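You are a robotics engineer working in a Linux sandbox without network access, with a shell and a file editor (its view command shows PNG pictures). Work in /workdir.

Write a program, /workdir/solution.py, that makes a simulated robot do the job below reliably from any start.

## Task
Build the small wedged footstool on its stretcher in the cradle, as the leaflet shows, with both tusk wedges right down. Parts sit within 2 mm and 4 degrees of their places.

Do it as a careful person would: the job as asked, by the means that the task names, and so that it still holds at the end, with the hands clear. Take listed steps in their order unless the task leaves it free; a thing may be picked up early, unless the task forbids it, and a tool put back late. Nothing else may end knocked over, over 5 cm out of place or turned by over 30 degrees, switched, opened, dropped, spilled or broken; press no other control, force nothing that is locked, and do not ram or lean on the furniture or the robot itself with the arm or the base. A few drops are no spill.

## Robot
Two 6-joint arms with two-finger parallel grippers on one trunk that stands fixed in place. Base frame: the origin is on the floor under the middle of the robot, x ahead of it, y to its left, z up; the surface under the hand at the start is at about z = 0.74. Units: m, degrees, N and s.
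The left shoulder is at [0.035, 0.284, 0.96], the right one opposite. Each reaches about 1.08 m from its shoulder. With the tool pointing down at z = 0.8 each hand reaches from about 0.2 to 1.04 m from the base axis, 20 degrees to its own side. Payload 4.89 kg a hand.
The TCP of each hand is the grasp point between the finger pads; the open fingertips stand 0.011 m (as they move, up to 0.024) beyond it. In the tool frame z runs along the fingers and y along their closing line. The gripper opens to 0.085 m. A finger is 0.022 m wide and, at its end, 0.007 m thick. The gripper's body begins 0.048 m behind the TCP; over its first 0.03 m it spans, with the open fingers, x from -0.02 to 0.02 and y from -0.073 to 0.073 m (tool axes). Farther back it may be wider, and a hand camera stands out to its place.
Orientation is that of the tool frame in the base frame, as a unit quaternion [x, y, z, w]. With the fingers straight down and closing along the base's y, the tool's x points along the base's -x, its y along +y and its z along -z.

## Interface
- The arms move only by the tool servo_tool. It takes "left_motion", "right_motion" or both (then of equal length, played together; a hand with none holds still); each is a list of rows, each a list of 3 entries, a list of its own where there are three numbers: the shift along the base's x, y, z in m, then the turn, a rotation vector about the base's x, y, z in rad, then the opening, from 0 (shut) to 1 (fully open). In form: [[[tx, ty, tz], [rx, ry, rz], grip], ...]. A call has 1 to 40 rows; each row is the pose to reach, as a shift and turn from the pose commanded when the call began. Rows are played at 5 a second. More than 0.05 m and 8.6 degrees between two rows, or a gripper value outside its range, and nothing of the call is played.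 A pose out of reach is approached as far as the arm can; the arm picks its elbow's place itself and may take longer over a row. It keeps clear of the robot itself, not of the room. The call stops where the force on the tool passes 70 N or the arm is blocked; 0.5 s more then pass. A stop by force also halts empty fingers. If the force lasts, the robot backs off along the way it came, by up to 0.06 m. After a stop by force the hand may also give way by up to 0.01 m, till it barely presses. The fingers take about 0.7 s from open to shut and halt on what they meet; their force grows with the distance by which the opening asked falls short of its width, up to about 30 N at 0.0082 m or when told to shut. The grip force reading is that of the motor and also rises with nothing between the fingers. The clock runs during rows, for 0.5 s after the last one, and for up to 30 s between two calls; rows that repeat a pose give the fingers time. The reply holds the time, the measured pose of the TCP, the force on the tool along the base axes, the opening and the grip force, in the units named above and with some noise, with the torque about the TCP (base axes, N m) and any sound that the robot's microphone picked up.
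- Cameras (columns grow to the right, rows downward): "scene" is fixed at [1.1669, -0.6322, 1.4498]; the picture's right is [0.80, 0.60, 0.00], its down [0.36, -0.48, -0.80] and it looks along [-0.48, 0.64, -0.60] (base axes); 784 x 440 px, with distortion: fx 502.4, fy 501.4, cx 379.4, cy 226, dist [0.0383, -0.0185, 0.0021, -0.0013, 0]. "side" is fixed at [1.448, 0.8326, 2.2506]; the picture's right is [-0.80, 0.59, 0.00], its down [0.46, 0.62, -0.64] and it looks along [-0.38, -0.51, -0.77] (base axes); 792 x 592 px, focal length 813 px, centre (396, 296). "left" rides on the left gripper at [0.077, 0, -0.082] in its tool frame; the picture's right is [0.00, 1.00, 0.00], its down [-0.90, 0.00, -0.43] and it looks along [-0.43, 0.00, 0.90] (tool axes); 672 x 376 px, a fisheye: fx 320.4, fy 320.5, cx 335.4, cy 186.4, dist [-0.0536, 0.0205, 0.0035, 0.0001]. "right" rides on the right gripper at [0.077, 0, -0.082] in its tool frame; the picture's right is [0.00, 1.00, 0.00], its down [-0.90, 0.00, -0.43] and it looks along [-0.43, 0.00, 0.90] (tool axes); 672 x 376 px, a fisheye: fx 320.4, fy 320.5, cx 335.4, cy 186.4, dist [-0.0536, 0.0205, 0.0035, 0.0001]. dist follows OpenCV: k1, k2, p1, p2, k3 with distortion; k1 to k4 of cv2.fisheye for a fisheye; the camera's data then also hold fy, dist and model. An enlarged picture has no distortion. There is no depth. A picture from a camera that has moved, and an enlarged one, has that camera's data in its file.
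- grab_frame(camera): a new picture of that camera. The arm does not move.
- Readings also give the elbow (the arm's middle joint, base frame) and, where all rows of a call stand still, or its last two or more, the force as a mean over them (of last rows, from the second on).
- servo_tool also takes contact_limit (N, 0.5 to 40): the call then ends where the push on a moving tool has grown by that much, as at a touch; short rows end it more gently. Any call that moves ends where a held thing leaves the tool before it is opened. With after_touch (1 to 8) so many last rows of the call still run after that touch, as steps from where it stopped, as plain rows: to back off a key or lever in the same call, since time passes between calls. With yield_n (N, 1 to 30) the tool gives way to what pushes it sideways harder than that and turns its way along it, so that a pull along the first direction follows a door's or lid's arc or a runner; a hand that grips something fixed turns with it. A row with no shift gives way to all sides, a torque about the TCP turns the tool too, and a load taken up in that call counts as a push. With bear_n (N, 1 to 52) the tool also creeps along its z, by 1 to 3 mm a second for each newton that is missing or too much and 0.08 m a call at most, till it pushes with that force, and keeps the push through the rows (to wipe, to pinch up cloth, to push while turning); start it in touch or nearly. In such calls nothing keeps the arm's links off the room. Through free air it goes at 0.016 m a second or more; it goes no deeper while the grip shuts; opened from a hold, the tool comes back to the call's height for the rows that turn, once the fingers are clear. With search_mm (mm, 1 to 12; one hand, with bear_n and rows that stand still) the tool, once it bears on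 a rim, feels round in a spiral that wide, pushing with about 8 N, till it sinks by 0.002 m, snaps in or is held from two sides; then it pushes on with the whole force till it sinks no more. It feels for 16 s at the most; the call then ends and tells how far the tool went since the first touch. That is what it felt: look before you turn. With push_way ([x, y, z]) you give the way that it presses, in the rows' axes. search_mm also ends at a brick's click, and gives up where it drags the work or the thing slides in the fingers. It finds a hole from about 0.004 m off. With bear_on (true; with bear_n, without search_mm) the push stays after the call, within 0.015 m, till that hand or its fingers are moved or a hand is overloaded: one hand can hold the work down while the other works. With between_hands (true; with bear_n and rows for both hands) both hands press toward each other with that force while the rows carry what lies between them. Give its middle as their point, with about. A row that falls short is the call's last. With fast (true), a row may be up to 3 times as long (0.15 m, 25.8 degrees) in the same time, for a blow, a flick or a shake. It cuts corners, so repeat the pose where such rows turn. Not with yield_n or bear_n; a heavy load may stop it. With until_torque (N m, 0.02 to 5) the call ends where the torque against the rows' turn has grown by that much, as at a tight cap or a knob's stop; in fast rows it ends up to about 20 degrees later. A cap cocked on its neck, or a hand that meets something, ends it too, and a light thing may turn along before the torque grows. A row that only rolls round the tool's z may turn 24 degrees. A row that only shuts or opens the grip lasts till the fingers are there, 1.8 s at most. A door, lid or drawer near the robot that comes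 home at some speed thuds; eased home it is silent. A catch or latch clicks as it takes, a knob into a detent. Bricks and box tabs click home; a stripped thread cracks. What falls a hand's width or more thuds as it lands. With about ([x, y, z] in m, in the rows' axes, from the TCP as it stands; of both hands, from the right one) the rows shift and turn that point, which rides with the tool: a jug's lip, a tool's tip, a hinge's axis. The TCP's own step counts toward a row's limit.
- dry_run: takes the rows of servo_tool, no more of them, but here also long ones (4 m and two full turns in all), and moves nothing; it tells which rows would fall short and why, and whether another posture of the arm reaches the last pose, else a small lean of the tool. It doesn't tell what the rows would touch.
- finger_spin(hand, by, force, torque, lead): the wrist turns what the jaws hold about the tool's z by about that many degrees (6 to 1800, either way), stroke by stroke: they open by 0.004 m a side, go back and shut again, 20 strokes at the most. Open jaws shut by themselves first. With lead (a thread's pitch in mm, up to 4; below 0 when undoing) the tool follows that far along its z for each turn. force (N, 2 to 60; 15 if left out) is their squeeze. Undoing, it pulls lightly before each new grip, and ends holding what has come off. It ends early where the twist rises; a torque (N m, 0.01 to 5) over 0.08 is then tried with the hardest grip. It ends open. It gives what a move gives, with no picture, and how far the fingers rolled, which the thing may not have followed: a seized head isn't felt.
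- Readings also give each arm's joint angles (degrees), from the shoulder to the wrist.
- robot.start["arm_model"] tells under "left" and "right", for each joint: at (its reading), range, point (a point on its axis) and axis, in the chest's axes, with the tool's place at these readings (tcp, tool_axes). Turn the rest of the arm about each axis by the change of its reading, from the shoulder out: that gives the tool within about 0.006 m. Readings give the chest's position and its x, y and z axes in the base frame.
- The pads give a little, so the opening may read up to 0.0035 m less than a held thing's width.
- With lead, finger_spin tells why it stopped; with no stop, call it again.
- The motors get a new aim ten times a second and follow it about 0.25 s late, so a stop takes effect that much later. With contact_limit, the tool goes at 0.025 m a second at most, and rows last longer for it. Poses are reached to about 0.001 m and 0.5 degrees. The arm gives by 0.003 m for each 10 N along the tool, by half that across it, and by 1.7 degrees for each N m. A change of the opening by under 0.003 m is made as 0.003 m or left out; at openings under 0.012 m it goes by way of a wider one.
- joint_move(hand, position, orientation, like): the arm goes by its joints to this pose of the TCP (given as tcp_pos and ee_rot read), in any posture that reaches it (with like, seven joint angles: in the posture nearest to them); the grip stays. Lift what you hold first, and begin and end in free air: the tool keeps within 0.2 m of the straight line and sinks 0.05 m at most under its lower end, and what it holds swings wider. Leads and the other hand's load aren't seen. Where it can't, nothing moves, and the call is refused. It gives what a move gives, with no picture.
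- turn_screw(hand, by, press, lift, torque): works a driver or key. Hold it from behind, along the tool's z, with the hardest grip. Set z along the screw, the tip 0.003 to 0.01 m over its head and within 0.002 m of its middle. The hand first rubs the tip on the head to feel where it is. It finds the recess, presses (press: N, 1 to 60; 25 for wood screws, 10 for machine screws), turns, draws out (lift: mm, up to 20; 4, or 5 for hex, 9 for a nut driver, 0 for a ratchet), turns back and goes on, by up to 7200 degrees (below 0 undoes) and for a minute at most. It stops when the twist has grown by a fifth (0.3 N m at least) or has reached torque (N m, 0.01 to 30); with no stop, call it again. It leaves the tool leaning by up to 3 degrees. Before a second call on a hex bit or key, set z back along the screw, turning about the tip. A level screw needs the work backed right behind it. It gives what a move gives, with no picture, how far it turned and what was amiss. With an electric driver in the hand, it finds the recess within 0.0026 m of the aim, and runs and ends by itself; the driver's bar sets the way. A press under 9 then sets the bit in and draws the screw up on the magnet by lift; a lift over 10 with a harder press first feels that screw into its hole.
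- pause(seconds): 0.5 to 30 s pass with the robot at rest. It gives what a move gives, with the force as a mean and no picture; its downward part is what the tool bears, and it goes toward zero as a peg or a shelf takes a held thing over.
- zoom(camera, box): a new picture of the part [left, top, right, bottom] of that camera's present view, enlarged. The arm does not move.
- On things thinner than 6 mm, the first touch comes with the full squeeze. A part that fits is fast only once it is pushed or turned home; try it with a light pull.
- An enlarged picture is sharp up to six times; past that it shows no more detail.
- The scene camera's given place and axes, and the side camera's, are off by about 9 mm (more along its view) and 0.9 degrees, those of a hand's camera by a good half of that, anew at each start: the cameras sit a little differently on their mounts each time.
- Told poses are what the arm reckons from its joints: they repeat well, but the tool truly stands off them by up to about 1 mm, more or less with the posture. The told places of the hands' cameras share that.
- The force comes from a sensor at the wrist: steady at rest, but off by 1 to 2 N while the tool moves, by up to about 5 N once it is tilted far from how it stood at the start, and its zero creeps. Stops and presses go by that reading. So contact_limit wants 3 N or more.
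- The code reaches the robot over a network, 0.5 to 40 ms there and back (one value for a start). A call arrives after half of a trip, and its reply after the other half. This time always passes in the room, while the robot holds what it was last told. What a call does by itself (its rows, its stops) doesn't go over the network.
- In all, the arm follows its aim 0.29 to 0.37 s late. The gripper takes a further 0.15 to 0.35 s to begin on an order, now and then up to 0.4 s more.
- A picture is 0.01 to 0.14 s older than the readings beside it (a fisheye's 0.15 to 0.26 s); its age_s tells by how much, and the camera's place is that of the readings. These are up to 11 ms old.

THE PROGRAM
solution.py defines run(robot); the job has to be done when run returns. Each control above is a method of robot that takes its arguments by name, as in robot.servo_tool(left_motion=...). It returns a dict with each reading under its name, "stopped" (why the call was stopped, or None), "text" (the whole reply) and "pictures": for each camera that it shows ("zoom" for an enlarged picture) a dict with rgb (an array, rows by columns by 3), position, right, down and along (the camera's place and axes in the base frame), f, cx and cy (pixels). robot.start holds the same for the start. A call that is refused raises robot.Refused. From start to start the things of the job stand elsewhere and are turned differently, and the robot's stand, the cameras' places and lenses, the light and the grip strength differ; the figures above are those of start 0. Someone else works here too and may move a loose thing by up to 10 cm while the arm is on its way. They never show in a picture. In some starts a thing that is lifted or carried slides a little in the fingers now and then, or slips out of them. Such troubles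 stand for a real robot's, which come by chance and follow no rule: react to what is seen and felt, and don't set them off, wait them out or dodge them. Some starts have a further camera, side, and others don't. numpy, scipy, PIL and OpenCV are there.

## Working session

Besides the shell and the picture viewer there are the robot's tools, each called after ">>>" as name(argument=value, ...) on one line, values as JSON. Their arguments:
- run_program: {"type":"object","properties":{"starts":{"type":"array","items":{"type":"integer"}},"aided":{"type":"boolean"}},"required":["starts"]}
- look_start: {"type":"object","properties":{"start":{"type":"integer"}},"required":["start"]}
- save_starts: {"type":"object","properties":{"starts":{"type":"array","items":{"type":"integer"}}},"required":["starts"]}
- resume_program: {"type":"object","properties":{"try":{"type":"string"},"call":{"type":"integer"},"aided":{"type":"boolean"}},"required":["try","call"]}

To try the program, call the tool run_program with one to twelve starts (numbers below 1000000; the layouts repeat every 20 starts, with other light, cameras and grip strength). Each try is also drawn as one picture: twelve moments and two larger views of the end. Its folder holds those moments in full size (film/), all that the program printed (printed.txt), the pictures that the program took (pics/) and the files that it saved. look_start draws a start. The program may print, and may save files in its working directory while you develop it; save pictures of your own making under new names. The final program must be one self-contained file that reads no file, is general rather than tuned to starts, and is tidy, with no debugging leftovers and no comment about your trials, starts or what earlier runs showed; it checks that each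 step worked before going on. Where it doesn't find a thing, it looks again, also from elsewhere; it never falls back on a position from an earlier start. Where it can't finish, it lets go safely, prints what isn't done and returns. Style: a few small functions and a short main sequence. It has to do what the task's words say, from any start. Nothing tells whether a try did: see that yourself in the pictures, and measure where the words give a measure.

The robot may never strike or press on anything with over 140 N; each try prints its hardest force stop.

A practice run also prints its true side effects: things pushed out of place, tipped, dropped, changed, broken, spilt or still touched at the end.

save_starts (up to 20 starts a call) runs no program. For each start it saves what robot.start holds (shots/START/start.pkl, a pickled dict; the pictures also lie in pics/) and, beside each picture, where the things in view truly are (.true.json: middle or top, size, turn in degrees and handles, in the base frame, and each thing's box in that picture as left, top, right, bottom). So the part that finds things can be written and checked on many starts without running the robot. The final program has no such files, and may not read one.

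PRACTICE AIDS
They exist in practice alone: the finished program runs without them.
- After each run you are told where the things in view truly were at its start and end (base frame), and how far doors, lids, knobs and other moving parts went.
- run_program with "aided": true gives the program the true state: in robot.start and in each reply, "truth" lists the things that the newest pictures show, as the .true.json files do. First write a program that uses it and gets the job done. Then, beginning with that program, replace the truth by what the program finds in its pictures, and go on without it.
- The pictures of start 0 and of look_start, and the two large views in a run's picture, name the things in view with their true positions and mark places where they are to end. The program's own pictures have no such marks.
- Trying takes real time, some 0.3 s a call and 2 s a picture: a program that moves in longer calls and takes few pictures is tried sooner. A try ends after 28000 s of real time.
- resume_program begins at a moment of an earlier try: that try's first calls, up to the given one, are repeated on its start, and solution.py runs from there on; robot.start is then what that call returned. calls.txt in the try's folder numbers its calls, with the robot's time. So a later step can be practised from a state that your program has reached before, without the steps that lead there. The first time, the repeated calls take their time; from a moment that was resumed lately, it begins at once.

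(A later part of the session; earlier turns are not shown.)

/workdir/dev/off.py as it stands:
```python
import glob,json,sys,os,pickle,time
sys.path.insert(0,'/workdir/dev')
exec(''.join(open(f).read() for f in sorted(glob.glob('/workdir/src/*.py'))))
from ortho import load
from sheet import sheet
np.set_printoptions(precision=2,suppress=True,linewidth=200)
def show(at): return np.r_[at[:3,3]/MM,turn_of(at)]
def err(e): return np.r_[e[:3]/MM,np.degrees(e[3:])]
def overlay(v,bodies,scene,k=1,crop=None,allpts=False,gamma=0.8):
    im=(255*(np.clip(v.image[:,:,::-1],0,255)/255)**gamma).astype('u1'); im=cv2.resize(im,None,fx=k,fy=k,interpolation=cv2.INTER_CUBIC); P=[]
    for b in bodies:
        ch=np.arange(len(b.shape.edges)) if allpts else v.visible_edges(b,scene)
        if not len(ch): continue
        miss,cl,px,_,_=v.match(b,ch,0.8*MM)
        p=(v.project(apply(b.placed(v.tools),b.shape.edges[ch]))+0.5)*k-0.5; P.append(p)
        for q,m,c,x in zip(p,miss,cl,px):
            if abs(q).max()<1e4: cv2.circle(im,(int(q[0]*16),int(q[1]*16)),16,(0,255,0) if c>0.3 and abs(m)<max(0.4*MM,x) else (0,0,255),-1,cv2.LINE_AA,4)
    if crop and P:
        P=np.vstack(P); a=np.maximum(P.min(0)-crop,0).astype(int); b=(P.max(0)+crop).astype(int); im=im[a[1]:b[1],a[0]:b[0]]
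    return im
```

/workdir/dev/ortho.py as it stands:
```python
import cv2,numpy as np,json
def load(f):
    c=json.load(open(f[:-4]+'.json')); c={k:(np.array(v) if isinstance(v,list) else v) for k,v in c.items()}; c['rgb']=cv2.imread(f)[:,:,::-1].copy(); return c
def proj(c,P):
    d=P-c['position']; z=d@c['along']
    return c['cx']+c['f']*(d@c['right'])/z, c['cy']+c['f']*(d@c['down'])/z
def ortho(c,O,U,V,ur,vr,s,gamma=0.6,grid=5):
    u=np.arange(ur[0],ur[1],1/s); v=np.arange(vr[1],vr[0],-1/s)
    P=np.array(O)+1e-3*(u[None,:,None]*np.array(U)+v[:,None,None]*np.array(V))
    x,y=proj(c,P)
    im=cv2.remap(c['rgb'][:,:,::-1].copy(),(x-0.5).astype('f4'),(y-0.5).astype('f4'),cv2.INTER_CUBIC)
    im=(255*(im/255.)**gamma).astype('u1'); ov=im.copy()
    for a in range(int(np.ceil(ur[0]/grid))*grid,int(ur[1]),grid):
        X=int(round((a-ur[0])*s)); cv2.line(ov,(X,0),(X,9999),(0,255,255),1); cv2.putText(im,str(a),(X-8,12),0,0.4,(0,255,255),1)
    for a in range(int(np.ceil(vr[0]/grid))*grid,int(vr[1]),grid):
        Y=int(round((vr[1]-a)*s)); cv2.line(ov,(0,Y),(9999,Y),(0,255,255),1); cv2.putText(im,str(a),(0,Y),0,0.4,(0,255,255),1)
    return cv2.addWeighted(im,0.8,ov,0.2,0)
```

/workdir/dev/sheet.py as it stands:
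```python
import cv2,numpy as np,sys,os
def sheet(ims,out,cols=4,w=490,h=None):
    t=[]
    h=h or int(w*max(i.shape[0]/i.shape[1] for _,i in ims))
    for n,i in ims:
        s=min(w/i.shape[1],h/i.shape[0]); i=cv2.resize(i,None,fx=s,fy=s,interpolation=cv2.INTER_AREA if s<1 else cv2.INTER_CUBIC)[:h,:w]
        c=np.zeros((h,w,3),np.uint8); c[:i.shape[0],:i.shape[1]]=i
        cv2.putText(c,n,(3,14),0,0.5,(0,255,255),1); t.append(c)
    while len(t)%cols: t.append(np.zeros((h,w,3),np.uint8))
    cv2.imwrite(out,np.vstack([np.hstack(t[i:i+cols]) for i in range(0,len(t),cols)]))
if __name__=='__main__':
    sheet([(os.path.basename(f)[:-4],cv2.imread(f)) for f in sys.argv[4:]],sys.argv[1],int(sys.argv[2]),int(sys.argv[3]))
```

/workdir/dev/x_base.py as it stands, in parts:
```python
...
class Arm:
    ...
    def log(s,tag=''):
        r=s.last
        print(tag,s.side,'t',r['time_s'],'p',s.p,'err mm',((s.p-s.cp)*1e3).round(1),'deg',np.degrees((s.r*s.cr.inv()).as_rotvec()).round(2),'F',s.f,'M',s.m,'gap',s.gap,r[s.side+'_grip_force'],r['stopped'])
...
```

View /workdir/start0/pics/000_scene.png

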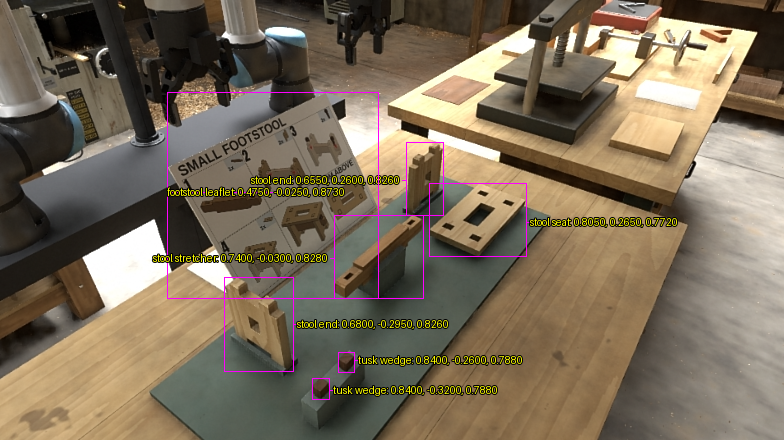

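View /workdir/runs/006_start0/film.png

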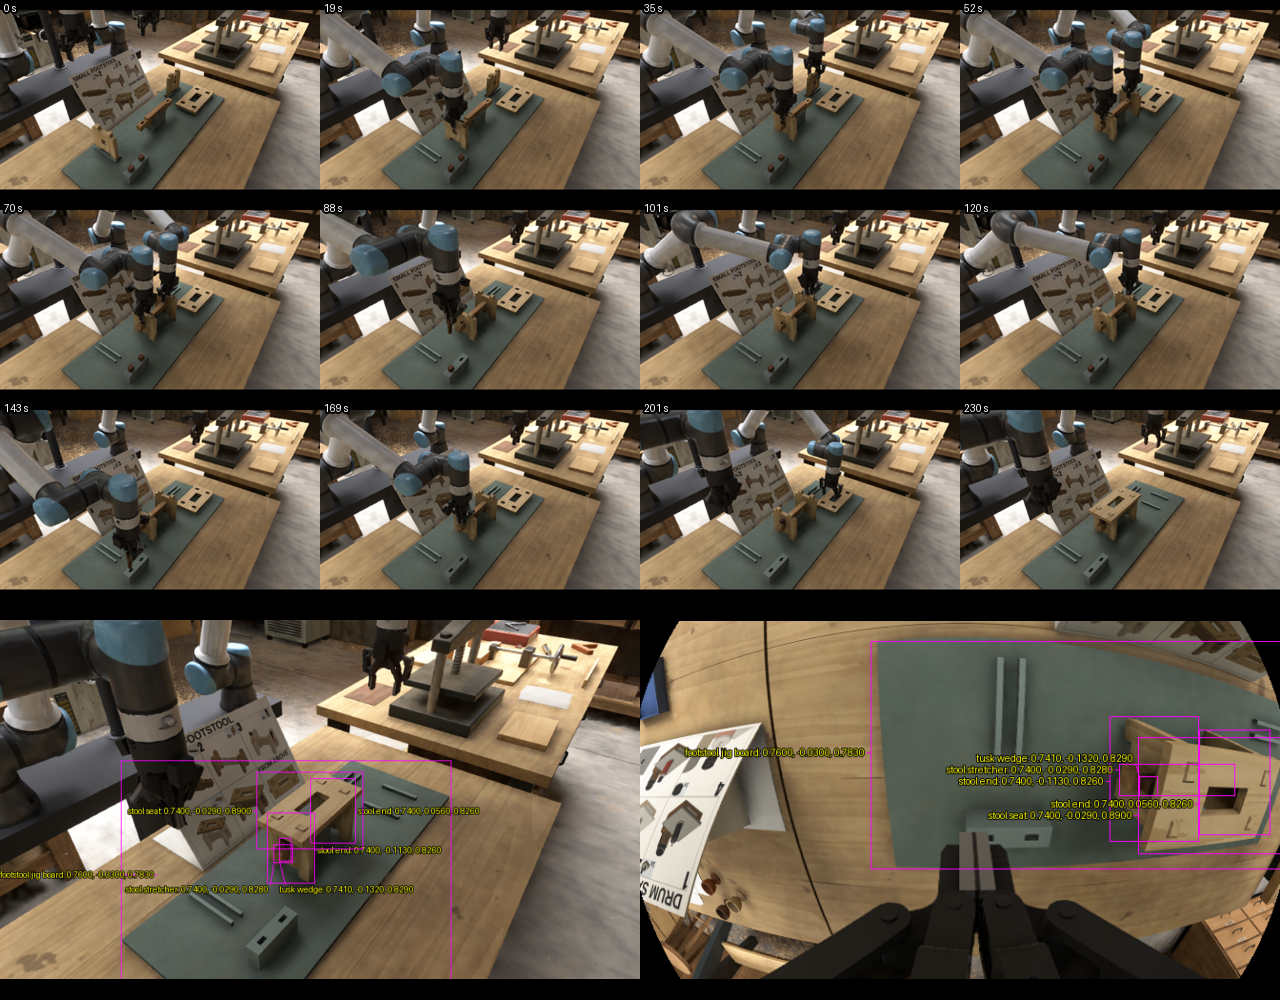

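```bash
cd /workdir && cat solution.py | tail -90; ls runs/006_start0/pics | head -100; cat runs/007_start10/printed.txt | cut -c1-250 | head -40
```

```text
    def __init__(s,robot,side):
        s.robot=robot; s.side=side; s.take(robot.start); s.grip=min(1,s.gap/0.085) if robot.start[side+'_grip_force']<5 else 0
        s.cp=s.p.copy(); s.cr=s.r
    def take(s,r):
        s.last=r; s.p=np.array(r[s.side+'_tcp_pos']); s.r=Rot.from_quat(r[s.side+'_ee_rot']); s.f=np.array(r[s.side+'_wrist_force']); s.m=np.array(r[s.side+'_moment']); s.gap=r[s.side+'_finger_gap']
    def log(s,tag=''):
        r=s.last
        print(tag,s.side,'t',r['time_s'],'p',s.p,'err mm',((s.p-s.cp)*1e3).round(1),'deg',np.degrees((s.r*s.cr.inv()).as_rotvec()).round(2),'F',s.f,'M',s.m,'gap',s.gap,r[s.side+'_grip_force'],r['stopped'])
    def go(s,p=None,r=None,grip=None,step=0.04,hold=2,tag='',**kw):
        p=s.cp if p is None else np.array(p,float); r=s.cr if r is None else r
        if grip is not None: s.grip=grip
        d=p-s.cp; w=(r*s.cr.inv()).as_rotvec()
        n=int(max(1,np.ceil(np.linalg.norm(d)/step),np.ceil(np.linalg.norm(w)/np.radians(8))))
        n=min(n,40-hold)
        rows=[[list(d*k/n),list(w*k/n),s.grip] for k in list(range(1,n+1))+[n]*hold]
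        res=s.robot.servo_tool(**{s.side+'_motion':rows},**kw)
        s.take(res); s.cp=p; s.cr=r; s.after(tag)
        if res['stopped'] or (np.linalg.norm(s.p-s.cp)>0.002 and np.linalg.norm(s.f)<4):
            s.cp=s.p.copy(); s.cr=s.r
        return res
    def cam(s,c,r):
        s.go(np.array(c)-r.apply([0.077,0,-0.082]),r)
    def look(s,t,dist,r):
        s.cam(np.array(t)-dist*r.apply([-0.43,0,0.903]),r)
    def zoom(s,k=2,cx=336,cy=170):
        return s.robot.zoom(camera=s.side,box=[cx-336/k,cy-188/k,cx+336/k,cy+188/k])
def zoomat(robot,cam,P,k=6):
    p=robot.start['pictures'][cam] if cam in robot.start.get('pictures',{}) else CAMS.setdefault(cam,None) or CAMS.__setitem__(cam,robot.grab_frame(camera=cam)['pictures'][cam]) or CAMS[cam]
    d=np.array(P)-p['position']; z=d@p['along']; u=p['cx']+p['f']*(d@p['right'])/z; v=p['cy']+p['f']*(d@p['down'])/z
    h,w=p['rgb'].shape[:2]
    return robot.zoom(camera=cam,box=[u-w/2/k,v-h/2/k,u+w/2/k,v+h/2/k])
CAMS={}
def truth(r):
    t=r.get('truth')
    t=t['things'] if isinstance(t,dict) else t
    for o in t or []:
        if 'leaflet' not in o['name']: print('   T',o['name'],o['centre'],o['yaw'],o['tilt'],o['foot_top_z'],o['size'])
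def zat(robot,A,P,k):
    d=A.r.inv().apply(np.array(P)-A.p)-[0.077,0,-0.082]
    x,y,z=d[1],d@[-0.903,0,-0.43],d@[-0.43,0,0.903]
    th=np.arctan2(np.hypot(x,y),z); s=320*th*(1-0.0536*th**2)/np.hypot(x,y)
    u,v=335.4+x*s,186.4+y*s
    v=np.clip(v,k,376-k)
    r=robot.zoom(camera=A.side,box=[u-k,v-k,u+k,v+k]); print([r['pictures']['zoom'][q] for q in ('f','cx','cy')],u,v,k); return r
class Lost(Exception): pass
LAST={}
def after(s,tag):
    r=s.last
    extra=[l for l in r['text'].split('\n') if not l.startswith(('left','right','chest','time'))]
    if extra or r['stopped']: print(r['time_s'],tag,extra,r['stopped'],s.p,s.gap)
    if tag or r['stopped']:
        if r['stopped']: s.robot.pause(seconds=1.5)
        t=s.robot.grab_frame(camera='scene')['truth']; t=t['things'] if isinstance(t,dict) else t
        keys={(o['name'],tuple(o['centre']),o['yaw'],o['tilt']) for o in t}
        for k in sorted(keys-LAST.get('k',keys)):
            print(r['time_s'],tag,s.side,k,'rel',(s.r.inv().apply(np.array(k[1])-s.p)*1e3).round(0),'gap',s.gap,r[s.side+'_grip_force'])
        LAST['k']=keys
        if r['stopped']: raise Lost()
Arm.after=after
def run(robot):
    try: job(robot)
    except Lost: pass
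def job(robot):
    L=Arm(robot,'left'); R=Arm(robot,'right')
    t=robot.start['truth']; t=t['things'] if isinstance(t,dict) else t
    c=[o for o in t if o['name']=='stool seat'][0]['centre']; dx,dy=c[0]-0.805,c[1]-0.265
    X,Y=0.74+dx,-0.03+dy
    P=lambda x,y,z:[x+dx,y+dy,z]
    R.go(P(0.68,-0.295,1.08),grip=0.6,tag='a'); L.go(P(0.7,0.3,1.1)); L.go(P(0.655,0.26,1.05),ori(-90),grip=0.6,tag='b')
    R.go(P(0.68,-0.295,0.88),step=0.02); R.go(grip=0,hold=5); R.go(P(0.68,-0.295,0.90),step=0.01,tag='lift')
    R.go([X,Y-0.15,0.90],step=0.02); R.go([X,Y-0.145,0.8803],step=0.01,tag='pre')
    R.go([X,Y-0.084,0.8803],step=0.003,tag='ins')
    L.go(P(0.655,0.26,0.88),step=0.02); L.go(grip=0,hold=5); L.go(P(0.655,0.26,0.94),step=0.01,tag='lift')
    L.go([X-0.06,Y+0.22,0.94],step=0.02); L.go([X,Y+0.16,0.94],ori(0),step=0.02); L.go([X,Y+0.145,0.8803],step=0.01,tag='pre')
    L.go([X,Y+0.084,0.8803],step=0.003,tag='ins')
    L.go(grip=0.4,hold=4); R.go(grip=0.4,hold=4)
    L.go([X,Y+0.084,1.0]); R.go([X,Y-0.084,1.0]); L.go([0.7,0.4,1.05])
    for wy,s in [(-0.26,1),(-0.32,-1)]:
        R.go(P(0.84,wy+0.005,0.96),ori(-90),grip=0.5); R.go(P(0.84,wy+0.005,0.828),step=0.02); R.go(grip=0,hold=5)
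        R.go(P(0.84,wy+0.005,0.89),step=0.01); R.go(P(0.8,wy,0.985),tag='lift')
        R.go([X,Y+s*0.112,0.985],ori(-90 if s>0 else 0)); R.go(r=ori(-90*s))
        R.go([X,Y+s*0.109,0.925],step=0.01,tag='pre')
        R.go([X,Y+s*0.108,0.87],step=0.003)
        R.go(grip=0.4,hold=4); R.go([X,Y+s*0.112,0.98],tag='done')
    R.go([0.7,-0.35,1.05],ori(0))
    L.go(P(0.765,0.265,0.95),ori(-90),grip=0.75); L.go(P(0.765,0.265,0.785),step=0.02); L.go(grip=0,hold=5)
    L.go(P(0.765,0.265,0.95),step=0.02,tag='lift')
    L.go([X-0.04,Y,0.95],step=0.02); L.go([X-0.04,Y,0.928],step=0.01,tag='pre')
    L.go([X-0.04,Y,0.903],step=0.003)
    L.go(grip=0.75,hold=4); L.go([X-0.04,Y,1.0],tag='done')
000_left.json
000_left.png
000_right.json
000_right.png
000_scene.json
000_scene.png
000_side.json
000_side.png
022_zoom.json
022_zoom.png
023_zoom.json
023_zoom.png
048_zoom.json
048_zoom.png
049_zoom.json
049_zoom.png
057_zoom.json
057_zoom.png
058_zoom.json
058_zoom.png
066_zoom.json
066_zoom.png
071_zoom.json
071_zoom.png
085_zoom.json
085_zoom.png
086_zoom.json
086_zoom.png
087_zoom.json
087_zoom.png
104_zoom.json
104_zoom.png
105_zoom.json
105_zoom.png
113_zoom.json
113_zoom.png
118_zoom.json
118_zoom.png
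132_zoom.json
132_zoom.png
133_zoom.json
133_zoom.png
134_zoom.json
134_zoom.png
150_zoom.json
150_zoom.png
151_zoom.json
151_zoom.png
156_zoom.json
156_zoom.png
159_zoom.json
159_zoom.png
163_zoom.json
163_zoom.png
164_zoom.json
164_zoom.png
165_zoom.json
165_zoom.png
175_zoom.json
175_zoom.png
176_zoom.json
176_zoom.png
180_zoom.json
180_zoom.png
181_zoom.json
181_zoom.png
14.9 lift right ('stool end', (0.68, -0.295, 0.846), 90.0, 0) rel [-0.  1. 54.] gap 0.0179 38.1
17.1  ['stopped in row 9 (right hand): the held thing left the tool; the commanded pose is now the measured one'] stopped in row 9 (right hand): the held thing left the tool; the commanded pose is now the measured one [ 0.7403 -0.1803  0.9004] 0.0
17.1  right ('stool end', (0.73, -0.18, 0.817), 86.0, 36) rel [10.  0. 83.] gap 0.0 31.0
17.1  right ('stool stretcher', (0.74, -0.025, 0.828), 90.0, 0) rel [  0. 155.  72.] gap 0.0 31.0
```

```bash
cd /workdir && ls runs/005_start0/pics | grep png | tr '\n' ' '; python dev/sheet.py /tmp/s.png 3 520 runs/005_start0/pics/021_zoom.png runs/005_start0/pics/025_zoom.png runs/005_start0/pics/028_zoom.png runs/006_start0/pics/085_zoom.png runs/006_start0/pics/180_zoom.png runs/006_start0/pics/181_zoom.png; python - <<'E'
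import json,glob
seen={}
for f in glob.glob('/workdir/shots/*/pics/*.true.json')+glob.glob('/workdir/shots/*/*.true.json'):
    t=json.load(open(f)); t=t['things'] if isinstance(t,dict) else t
    for o in t: seen.setdefault(o['name'],set()).add((tuple(o['centre']),tuple(o['foot_top_z']) if isinstance(o['foot_top_z'],list) else o['foot_top_z']))
for k,v in seen.items(): print(k,len(v),list(v)[:2])
import pickle
s=pickle.load(open('/workdir/shots/0/start.pkl','rb'))
print(s['arm_model'])
E
```

```text
000_left.png 000_right.png 000_scene.png 000_side.png 006_zoom.png 008_zoom.png 009_zoom.png 010_zoom.png 013_zoom.png 014_right.png 015_zoom.png 016_zoom.png 021_zoom.png 022_zoom.png 025_zoom.png 026_zoom.png 028_zoom.png 029_zoom.png 030_zoom.png 041_zoom.png 043_zoom.png 044_zoom.png 047_right.png 048_zoom.png 050_zoom.png 053_zoom.png 055_zoom.png stool end 10 [((0.705, 0.21, 0.826), (0.752, 0.9)), ((0.73, -0.195, 0.826), (0.752, 0.9))]
tusk wedge 10 [((0.94, -0.27, 0.788), (0.755, 0.822)), ((0.89, -0.37, 0.788), (0.755, 0.822))]
stool seat 5 [((0.805, 0.265, 0.772), (0.764, 0.78)), ((0.855, 0.215, 0.772), (0.764, 0.78))]
footstool leaflet 7 [((0.475, -0.025, 0.873), (0.74, 1.005)), ((0.527, -0.034, 0.873), (0.74, 1.005))]
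stool stretcher 3 [((0.74, -0.03, 0.828), (0.804, 0.852)), ((0.79, 0.07, 0.828), (0.804, 0.852))]
footstool jig board 1 [((0.76, -0.03, 0.783), (0.74, 0.826))]
{'left': {'at': [10.23, 0.64, 0.0, 93.99, 94.62, 89.99, 10.26], 'range': [[-170.0, 170.0], [-95.0, 112.0], [0.0, 0.0], [2.0, 164.0], [-66.0, 273.0], [-170.0, 170.0], [-175.0, 175.0]], 'point': [[0.06, 0.42, 0.0], [0.0355, 0.2842, 0.0], [0.0355, 0.2842, 0.0], [0.0634, 0.4123, 0.425], [0.448, 0.3429, 0.3933], [0.4254, 0.2179, 0.3933], [0.5238, 0.2001, 0.2933]], 'axis': [[0.0, 0.0, -1.0], [0.1776, 0.9841, 0.0], [0.0, 0.0, 0.0], [0.1776, 0.9841, 0.0], [-0.1776, -0.9841, 0.0], [0.9841, -0.1776, -0.0003], [0.0003, 0.0001, 1.0]], 'slides': [False, False, False, False, False, False, False], 'tcp': [0.5237, 0.2001, 0.1512], 'tool_axes': [[-1.0, -0.0006, 0.0003], [-0.0006, 1.0, -0.0001], [-0.0003, -0.0001, -1.0]]}, 'right': {'at': [9.04, -0.74, 0.0, 92.06, 91.3, 90.01, 9.06], 'range': [[-170.0, 170.0], [-95.0, 112.0], [0.0, 0.0], [2.0, 164.0], [-66.0, 273.0], [-170.0, 170.0], [-175.0, 175.0]], 'point': [[0.06, -0.42, 0.0], [0.0383, -0.2837, 0.0], [0.0383, -0.2837, 0.0], [0.0535, -0.414, 0.425], [0.4405, -0.3524, 0.4159], [0.4206, -0.227, 0.4159], [0.5193, -0.2113, 0.3159]], 'axis': [[0.0, 0.0, 1.0], [-0.1571, 0.9876, 0.0], [0.0, 0.0, 0.0], [-0.1571, 0.9876, 0.0], [0.1571, -0.9876, 0.0], [-0.9876, -0.1571, 0.0005], [-0.0004, -0.0002, -1.0]], 'slides': [False, False, False, False, False, False, False], 'tcp': [0.5192, -0.2113, 0.1738], 'tool_axes': [[-1.0, 0.0004, 0.0004], [0.0004, 1.0, -0.0002], [-0.0004, -0.0002, -1.0]]}}
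```

View /tmp/s.png

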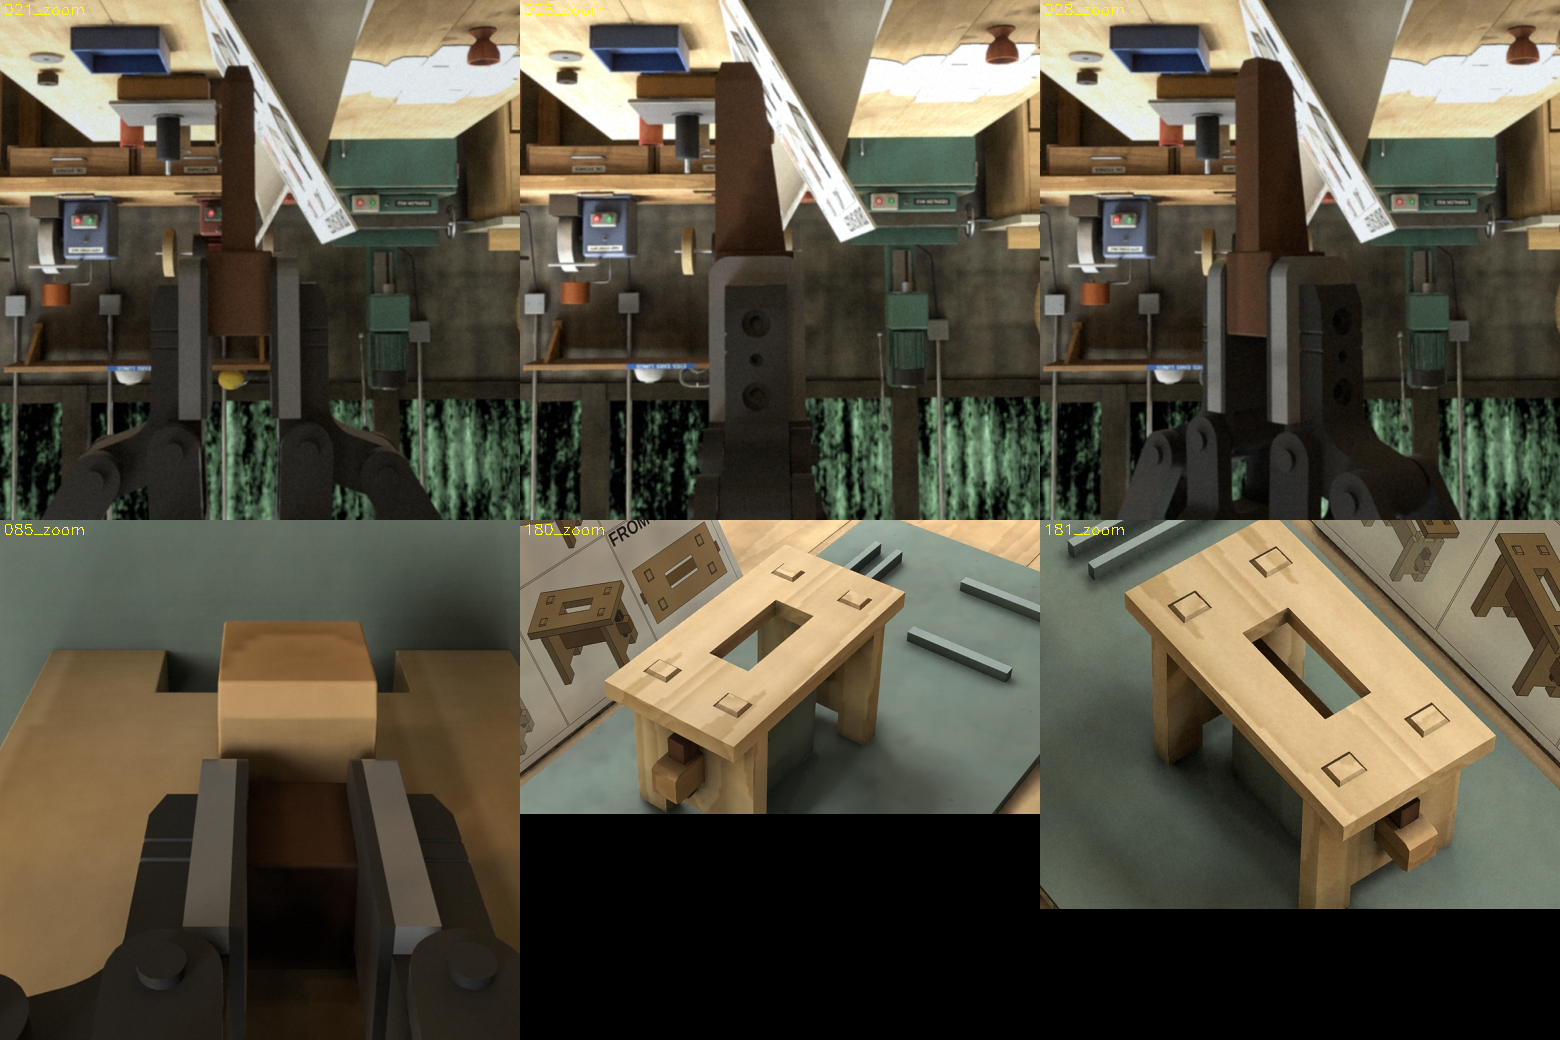

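```bash
cd /workdir && cat > /tmp/a.py <<'E'
exec(open('/workdir/dev/off.py').read())
ims=[]
for n in (21,25):
    p=load('runs/005_start0/pics/%03d_zoom.png'%n); print(p['f'],p['cx'],p['cy'],p['position'],p['along'])
    im=(255*(p['rgb'][:,:,::-1]/255)**0.55).astype('u1')[70:450,250:380]
    im=cv2.resize(im,None,fx=3,fy=3,interpolation=cv2.INTER_CUBIC)
    for x in range(0,130,10): cv2.line(im,(x*3,0),(x*3,8),(0,0,255)); 
    ims.append(im)
    g=p['rgb'].astype(float)
    for y in (88,95,105,115,130,160,200,240,280,310,322,340,400):
        r=np.log(g[y-1:y+2,255:370].mean(0)+15); d=np.linalg.norm(r[2:]-r[:-2],axis=1)
        pk=[(i+256,round(d[i],1)) for i in range(1,len(d)-1) if d[i]>0.35 and d[i]>=d[i-1] and d[i]>d[i+1]]
        print(n,y,[(a,float(b)) for a,b in pk])
cv2.imwrite('/tmp/s.png',np.hstack(ims))
E
python /tmp/a.py; grep -n "" runs/005_start0/printed.txt | cut -c1-130 | sed -n 14,30p
```

```text
1106.0 336.8 264.7 [0.74 0.11 1.03] [-0.   -1.   -0.08]
21 88 [(293, 1.7), (321, 1.7), (335, 0.6), (339, 0.7)]
21 95 [(264, 0.5), (284, 0.9), (291, 1.9), (323, 1.9), (334, 0.4), (339, 0.6), (344, 0.7)]
21 105 [(271, 1.0), (327, 1.7), (345, 0.7), (350, 0.8)]
21 115 [(268, 0.6), (271, 1.1), (329, 1.3), (351, 0.7), (356, 0.6)]
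21 130 [(278, 1.1), (328, 1.7), (336, 0.8), (339, 0.7), (360, 0.7), (365, 0.6)]
21 160 [(280, 1.4), (283, 1.1), (286, 0.6), (328, 1.6), (357, 0.6)]
21 200 [(283, 0.6), (285, 0.5), (328, 1.7)]
21 240 [(286, 1.4), (329, 1.7)]
21 280 [(261, 0.4), (264, 0.4), (269, 0.5), (286, 0.8), (330, 0.5), (337, 1.2), (354, 1.1)]
21 310 [(269, 0.5), (285, 0.5), (329, 1.9), (336, 1.0), (339, 0.6), (353, 0.4)]
21 322 [(286, 0.5), (330, 0.6), (339, 1.2), (353, 1.2)]
21 340 [(259, 1.0), (357, 0.8)]
21 400 [(258, 0.9), (268, 0.6), (273, 0.4), (358, 0.9)]
1105.2 336.1 262.6 [0.74 0.11 1.03] [-0.   -1.   -0.08]
25 88 [(258, 1.3), (303, 1.5), (335, 0.6), (339, 0.6)]
25 95 [(307, 1.4), (333, 0.4), (339, 0.6), (344, 0.7)]
25 105 [(312, 1.6), (345, 0.6), (350, 0.6)]
25 115 [(314, 1.2), (319, 0.5), (327, 0.9), (330, 0.9), (351, 0.6), (355, 0.6)]
25 130 [(315, 1.5), (321, 0.6), (324, 0.6), (336, 0.4), (338, 0.4), (360, 0.6), (364, 0.7)]
25 160 [(322, 1.4), (357, 0.6)]
25 200 [(325, 1.9)]
25 240 [(331, 1.9)]
25 280 [(336, 2.0), (351, 1.2)]
25 310 [(266, 0.4), (341, 1.5), (351, 0.6)]
25 322 [(342, 1.6), (352, 1.0)]
25 340 []
25 400 [(264, 1.0)]
14:   T stool seat [0.805, 0.265, 0.772] 90.0 0 [0.764, 0.78] [0.24, 0.124, 0.016]
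15:   T stool stretcher [0.74, -0.03, 0.828] 90.0 0 [0.804, 0.852] [0.256, 0.024, 0.048]
16:   T footstool jig board [0.76, -0.03, 0.783] 90.0 0 [0.74, 0.826] [0.86, 0.34, 0.086]
17: right t 18.4 p [ 0.7398 -0.0995  1.0599] err mm [-0.2  0.5 -0.1] deg [-0.08  0.24 -0.32] F [0.1 0.3 0.1] M [-0.05  0.01 -0.01]
18: left t 21.9 p [0.7403 0.2    1.1005] err mm [0.3 0.  0.5] deg [ 0.24 -0.19  0.22] F [-0.8 -0.6  0.7] M [ 0.14 -0.09  0.01] gap
19: left t 24.1 p [0.7402 0.0002 1.0605] err mm [0.2 0.2 0.5] deg [ 0.09 -0.12 -0.21] F [-1.8 -0.9  1.4] M [ 0.26 -0.12  0.15] gap
20:[1106.0, 336.8, 264.7] 335.2497360098439 204.4531843257252 90
21:   T stool end [0.68, -0.295, 0.826] 90.0 0 [0.752, 0.9] [0.018, 0.12, 0.148]
22:   T stool end [0.655, 0.26, 0.826] 180.0 0 [0.752, 0.9] [0.018, 0.12, 0.148]
23:   T tusk wedge [0.84, -0.32, 0.788] 90.0 0 [0.755, 0.822] [0.019, 0.016, 0.067]
24:   T tusk wedge [0.74, -0.1, 1.02] 90.0 0 [0.987, 1.054] [0.019, 0.016, 0.067]
25:   T stool seat [0.805, 0.265, 0.772] 90.0 0 [0.764, 0.78] [0.24, 0.124, 0.016]
26:   T stool stretcher [0.74, -0.03, 0.828] 90.0 0 [0.804, 0.852] [0.256, 0.024, 0.048]
27:   T footstool jig board [0.76, -0.03, 0.783] 90.0 0 [0.74, 0.826] [0.86, 0.34, 0.086]
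28:[439.3, 335.8, 312.2] 335.4432514460743 196.0 180
29: right t 27.6 p [ 0.7398 -0.0996  1.0603] err mm [-0.2  0.4  0.3] deg [0.   0.11 0.11] F [0.9 0.1 0.4] M [-0.02  0.13 -0.01] ga
30:[1105.2, 336.1, 262.6] 335.25165481130927 205.0676389025561 90
```

View /tmp/s.png

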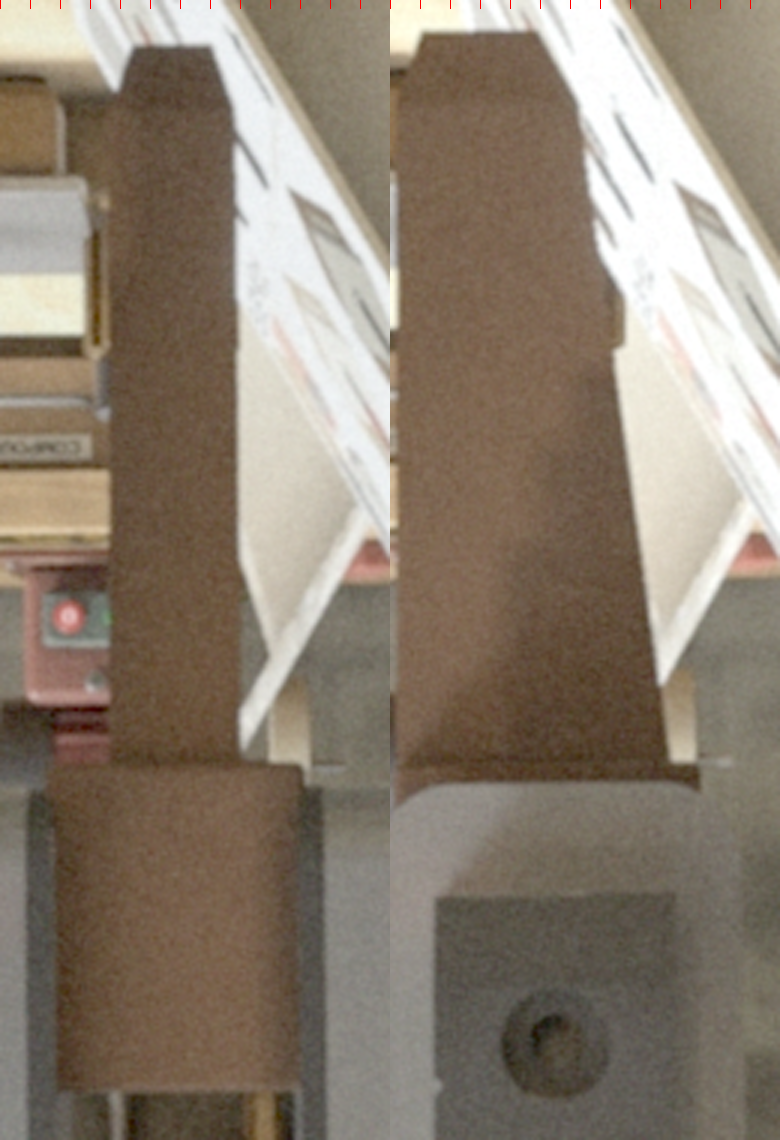

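```bash
cd /workdir && grep -n -i "stop" runs/00[4-6]_start0/printed.txt | cut -c1-420 | head; grep -o "gap 0.0[0-9]*" runs/006_start0/printed.txt | sort | uniq -c | sort -k3 | awk '{printf "%s ",$3}'; cat runs/006_start0/pics/085_zoom.json; tail -3 runs/006_start0/calls.txt | cut -c1-200; python -c "
import pickle;s=pickle.load(open('/workdir/shots/0/start.pkl','rb'));print(s.keys())"; cat dev/ortho.py | head -12; df -h /workdir | tail -1
```

```text
0.0 0.0161 0.018 0.0341 0.0343 0.0425 0.0427 0.0511 0.0636 0.0643 0.0852 {"position": [0.7393, 0.156, 0.9502], "right": [1.0, 0.0004, 0.0006], "down": [0.0001, -0.9011, 0.4336], "along": [0.0006, -0.4336, -0.9011], "f": 1085.2, "cx": 335.8, "cy": 189.9, "age_s": 0.196}148 230.2 s servo_tool
149 230.2 s zoom
150 230.3 s zoom
dict_keys(['stopped', 'text', 'time_s', 'left_tcp_pos', 'left_ee_rot', 'left_wrist_force', 'left_moment', 'left_finger_gap', 'left_grip_force', 'left_joint angles', 'left_elbow', 'right_tcp_pos', 'right_ee_rot', 'right_wrist_force', 'right_moment', 'right_finger_gap', 'right_grip_force', 'right_joint angles', 'right_elbow', 'chest position', 'chest axes', 'pictures', 'arm_model'])
import cv2,numpy as np,json
def load(f):
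    c=json.load(open(f[:-4]+'.json')); c={k:(np.array(v) if isinstance(v,list) else v) for k,v in c.items()}; c['rgb']=cv2.imread(f)[:,:,::-1].copy(); return c
def proj(c,P):
    d=P-c['position']; z=d@c['along']
    return c['cx']+c['f']*(d@c['right'])/z, c['cy']+c['f']*(d@c['down'])/z
def ortho(c,O,U,V,ur,vr,s,gamma=0.6,grid=5):
    u=np.arange(ur[0],ur[1],1/s); v=np.arange(vr[1],vr[0],-1/s)
    P=np.array(O)+1e-3*(u[None,:,None]*np.array(U)+v[:,None,None]*np.array(V))
    x,y=proj(c,P)
    im=cv2.remap(c['rgb'][:,:,::-1].copy(),(x-0.5).astype('f4'),(y-0.5).astype('f4'),cv2.INTER_CUBIC)
    im=(255*(im/255.)**gamma).astype('u1'); ov=im.copy()
/dev/vda        252G  1.7G   80G   3% /
```

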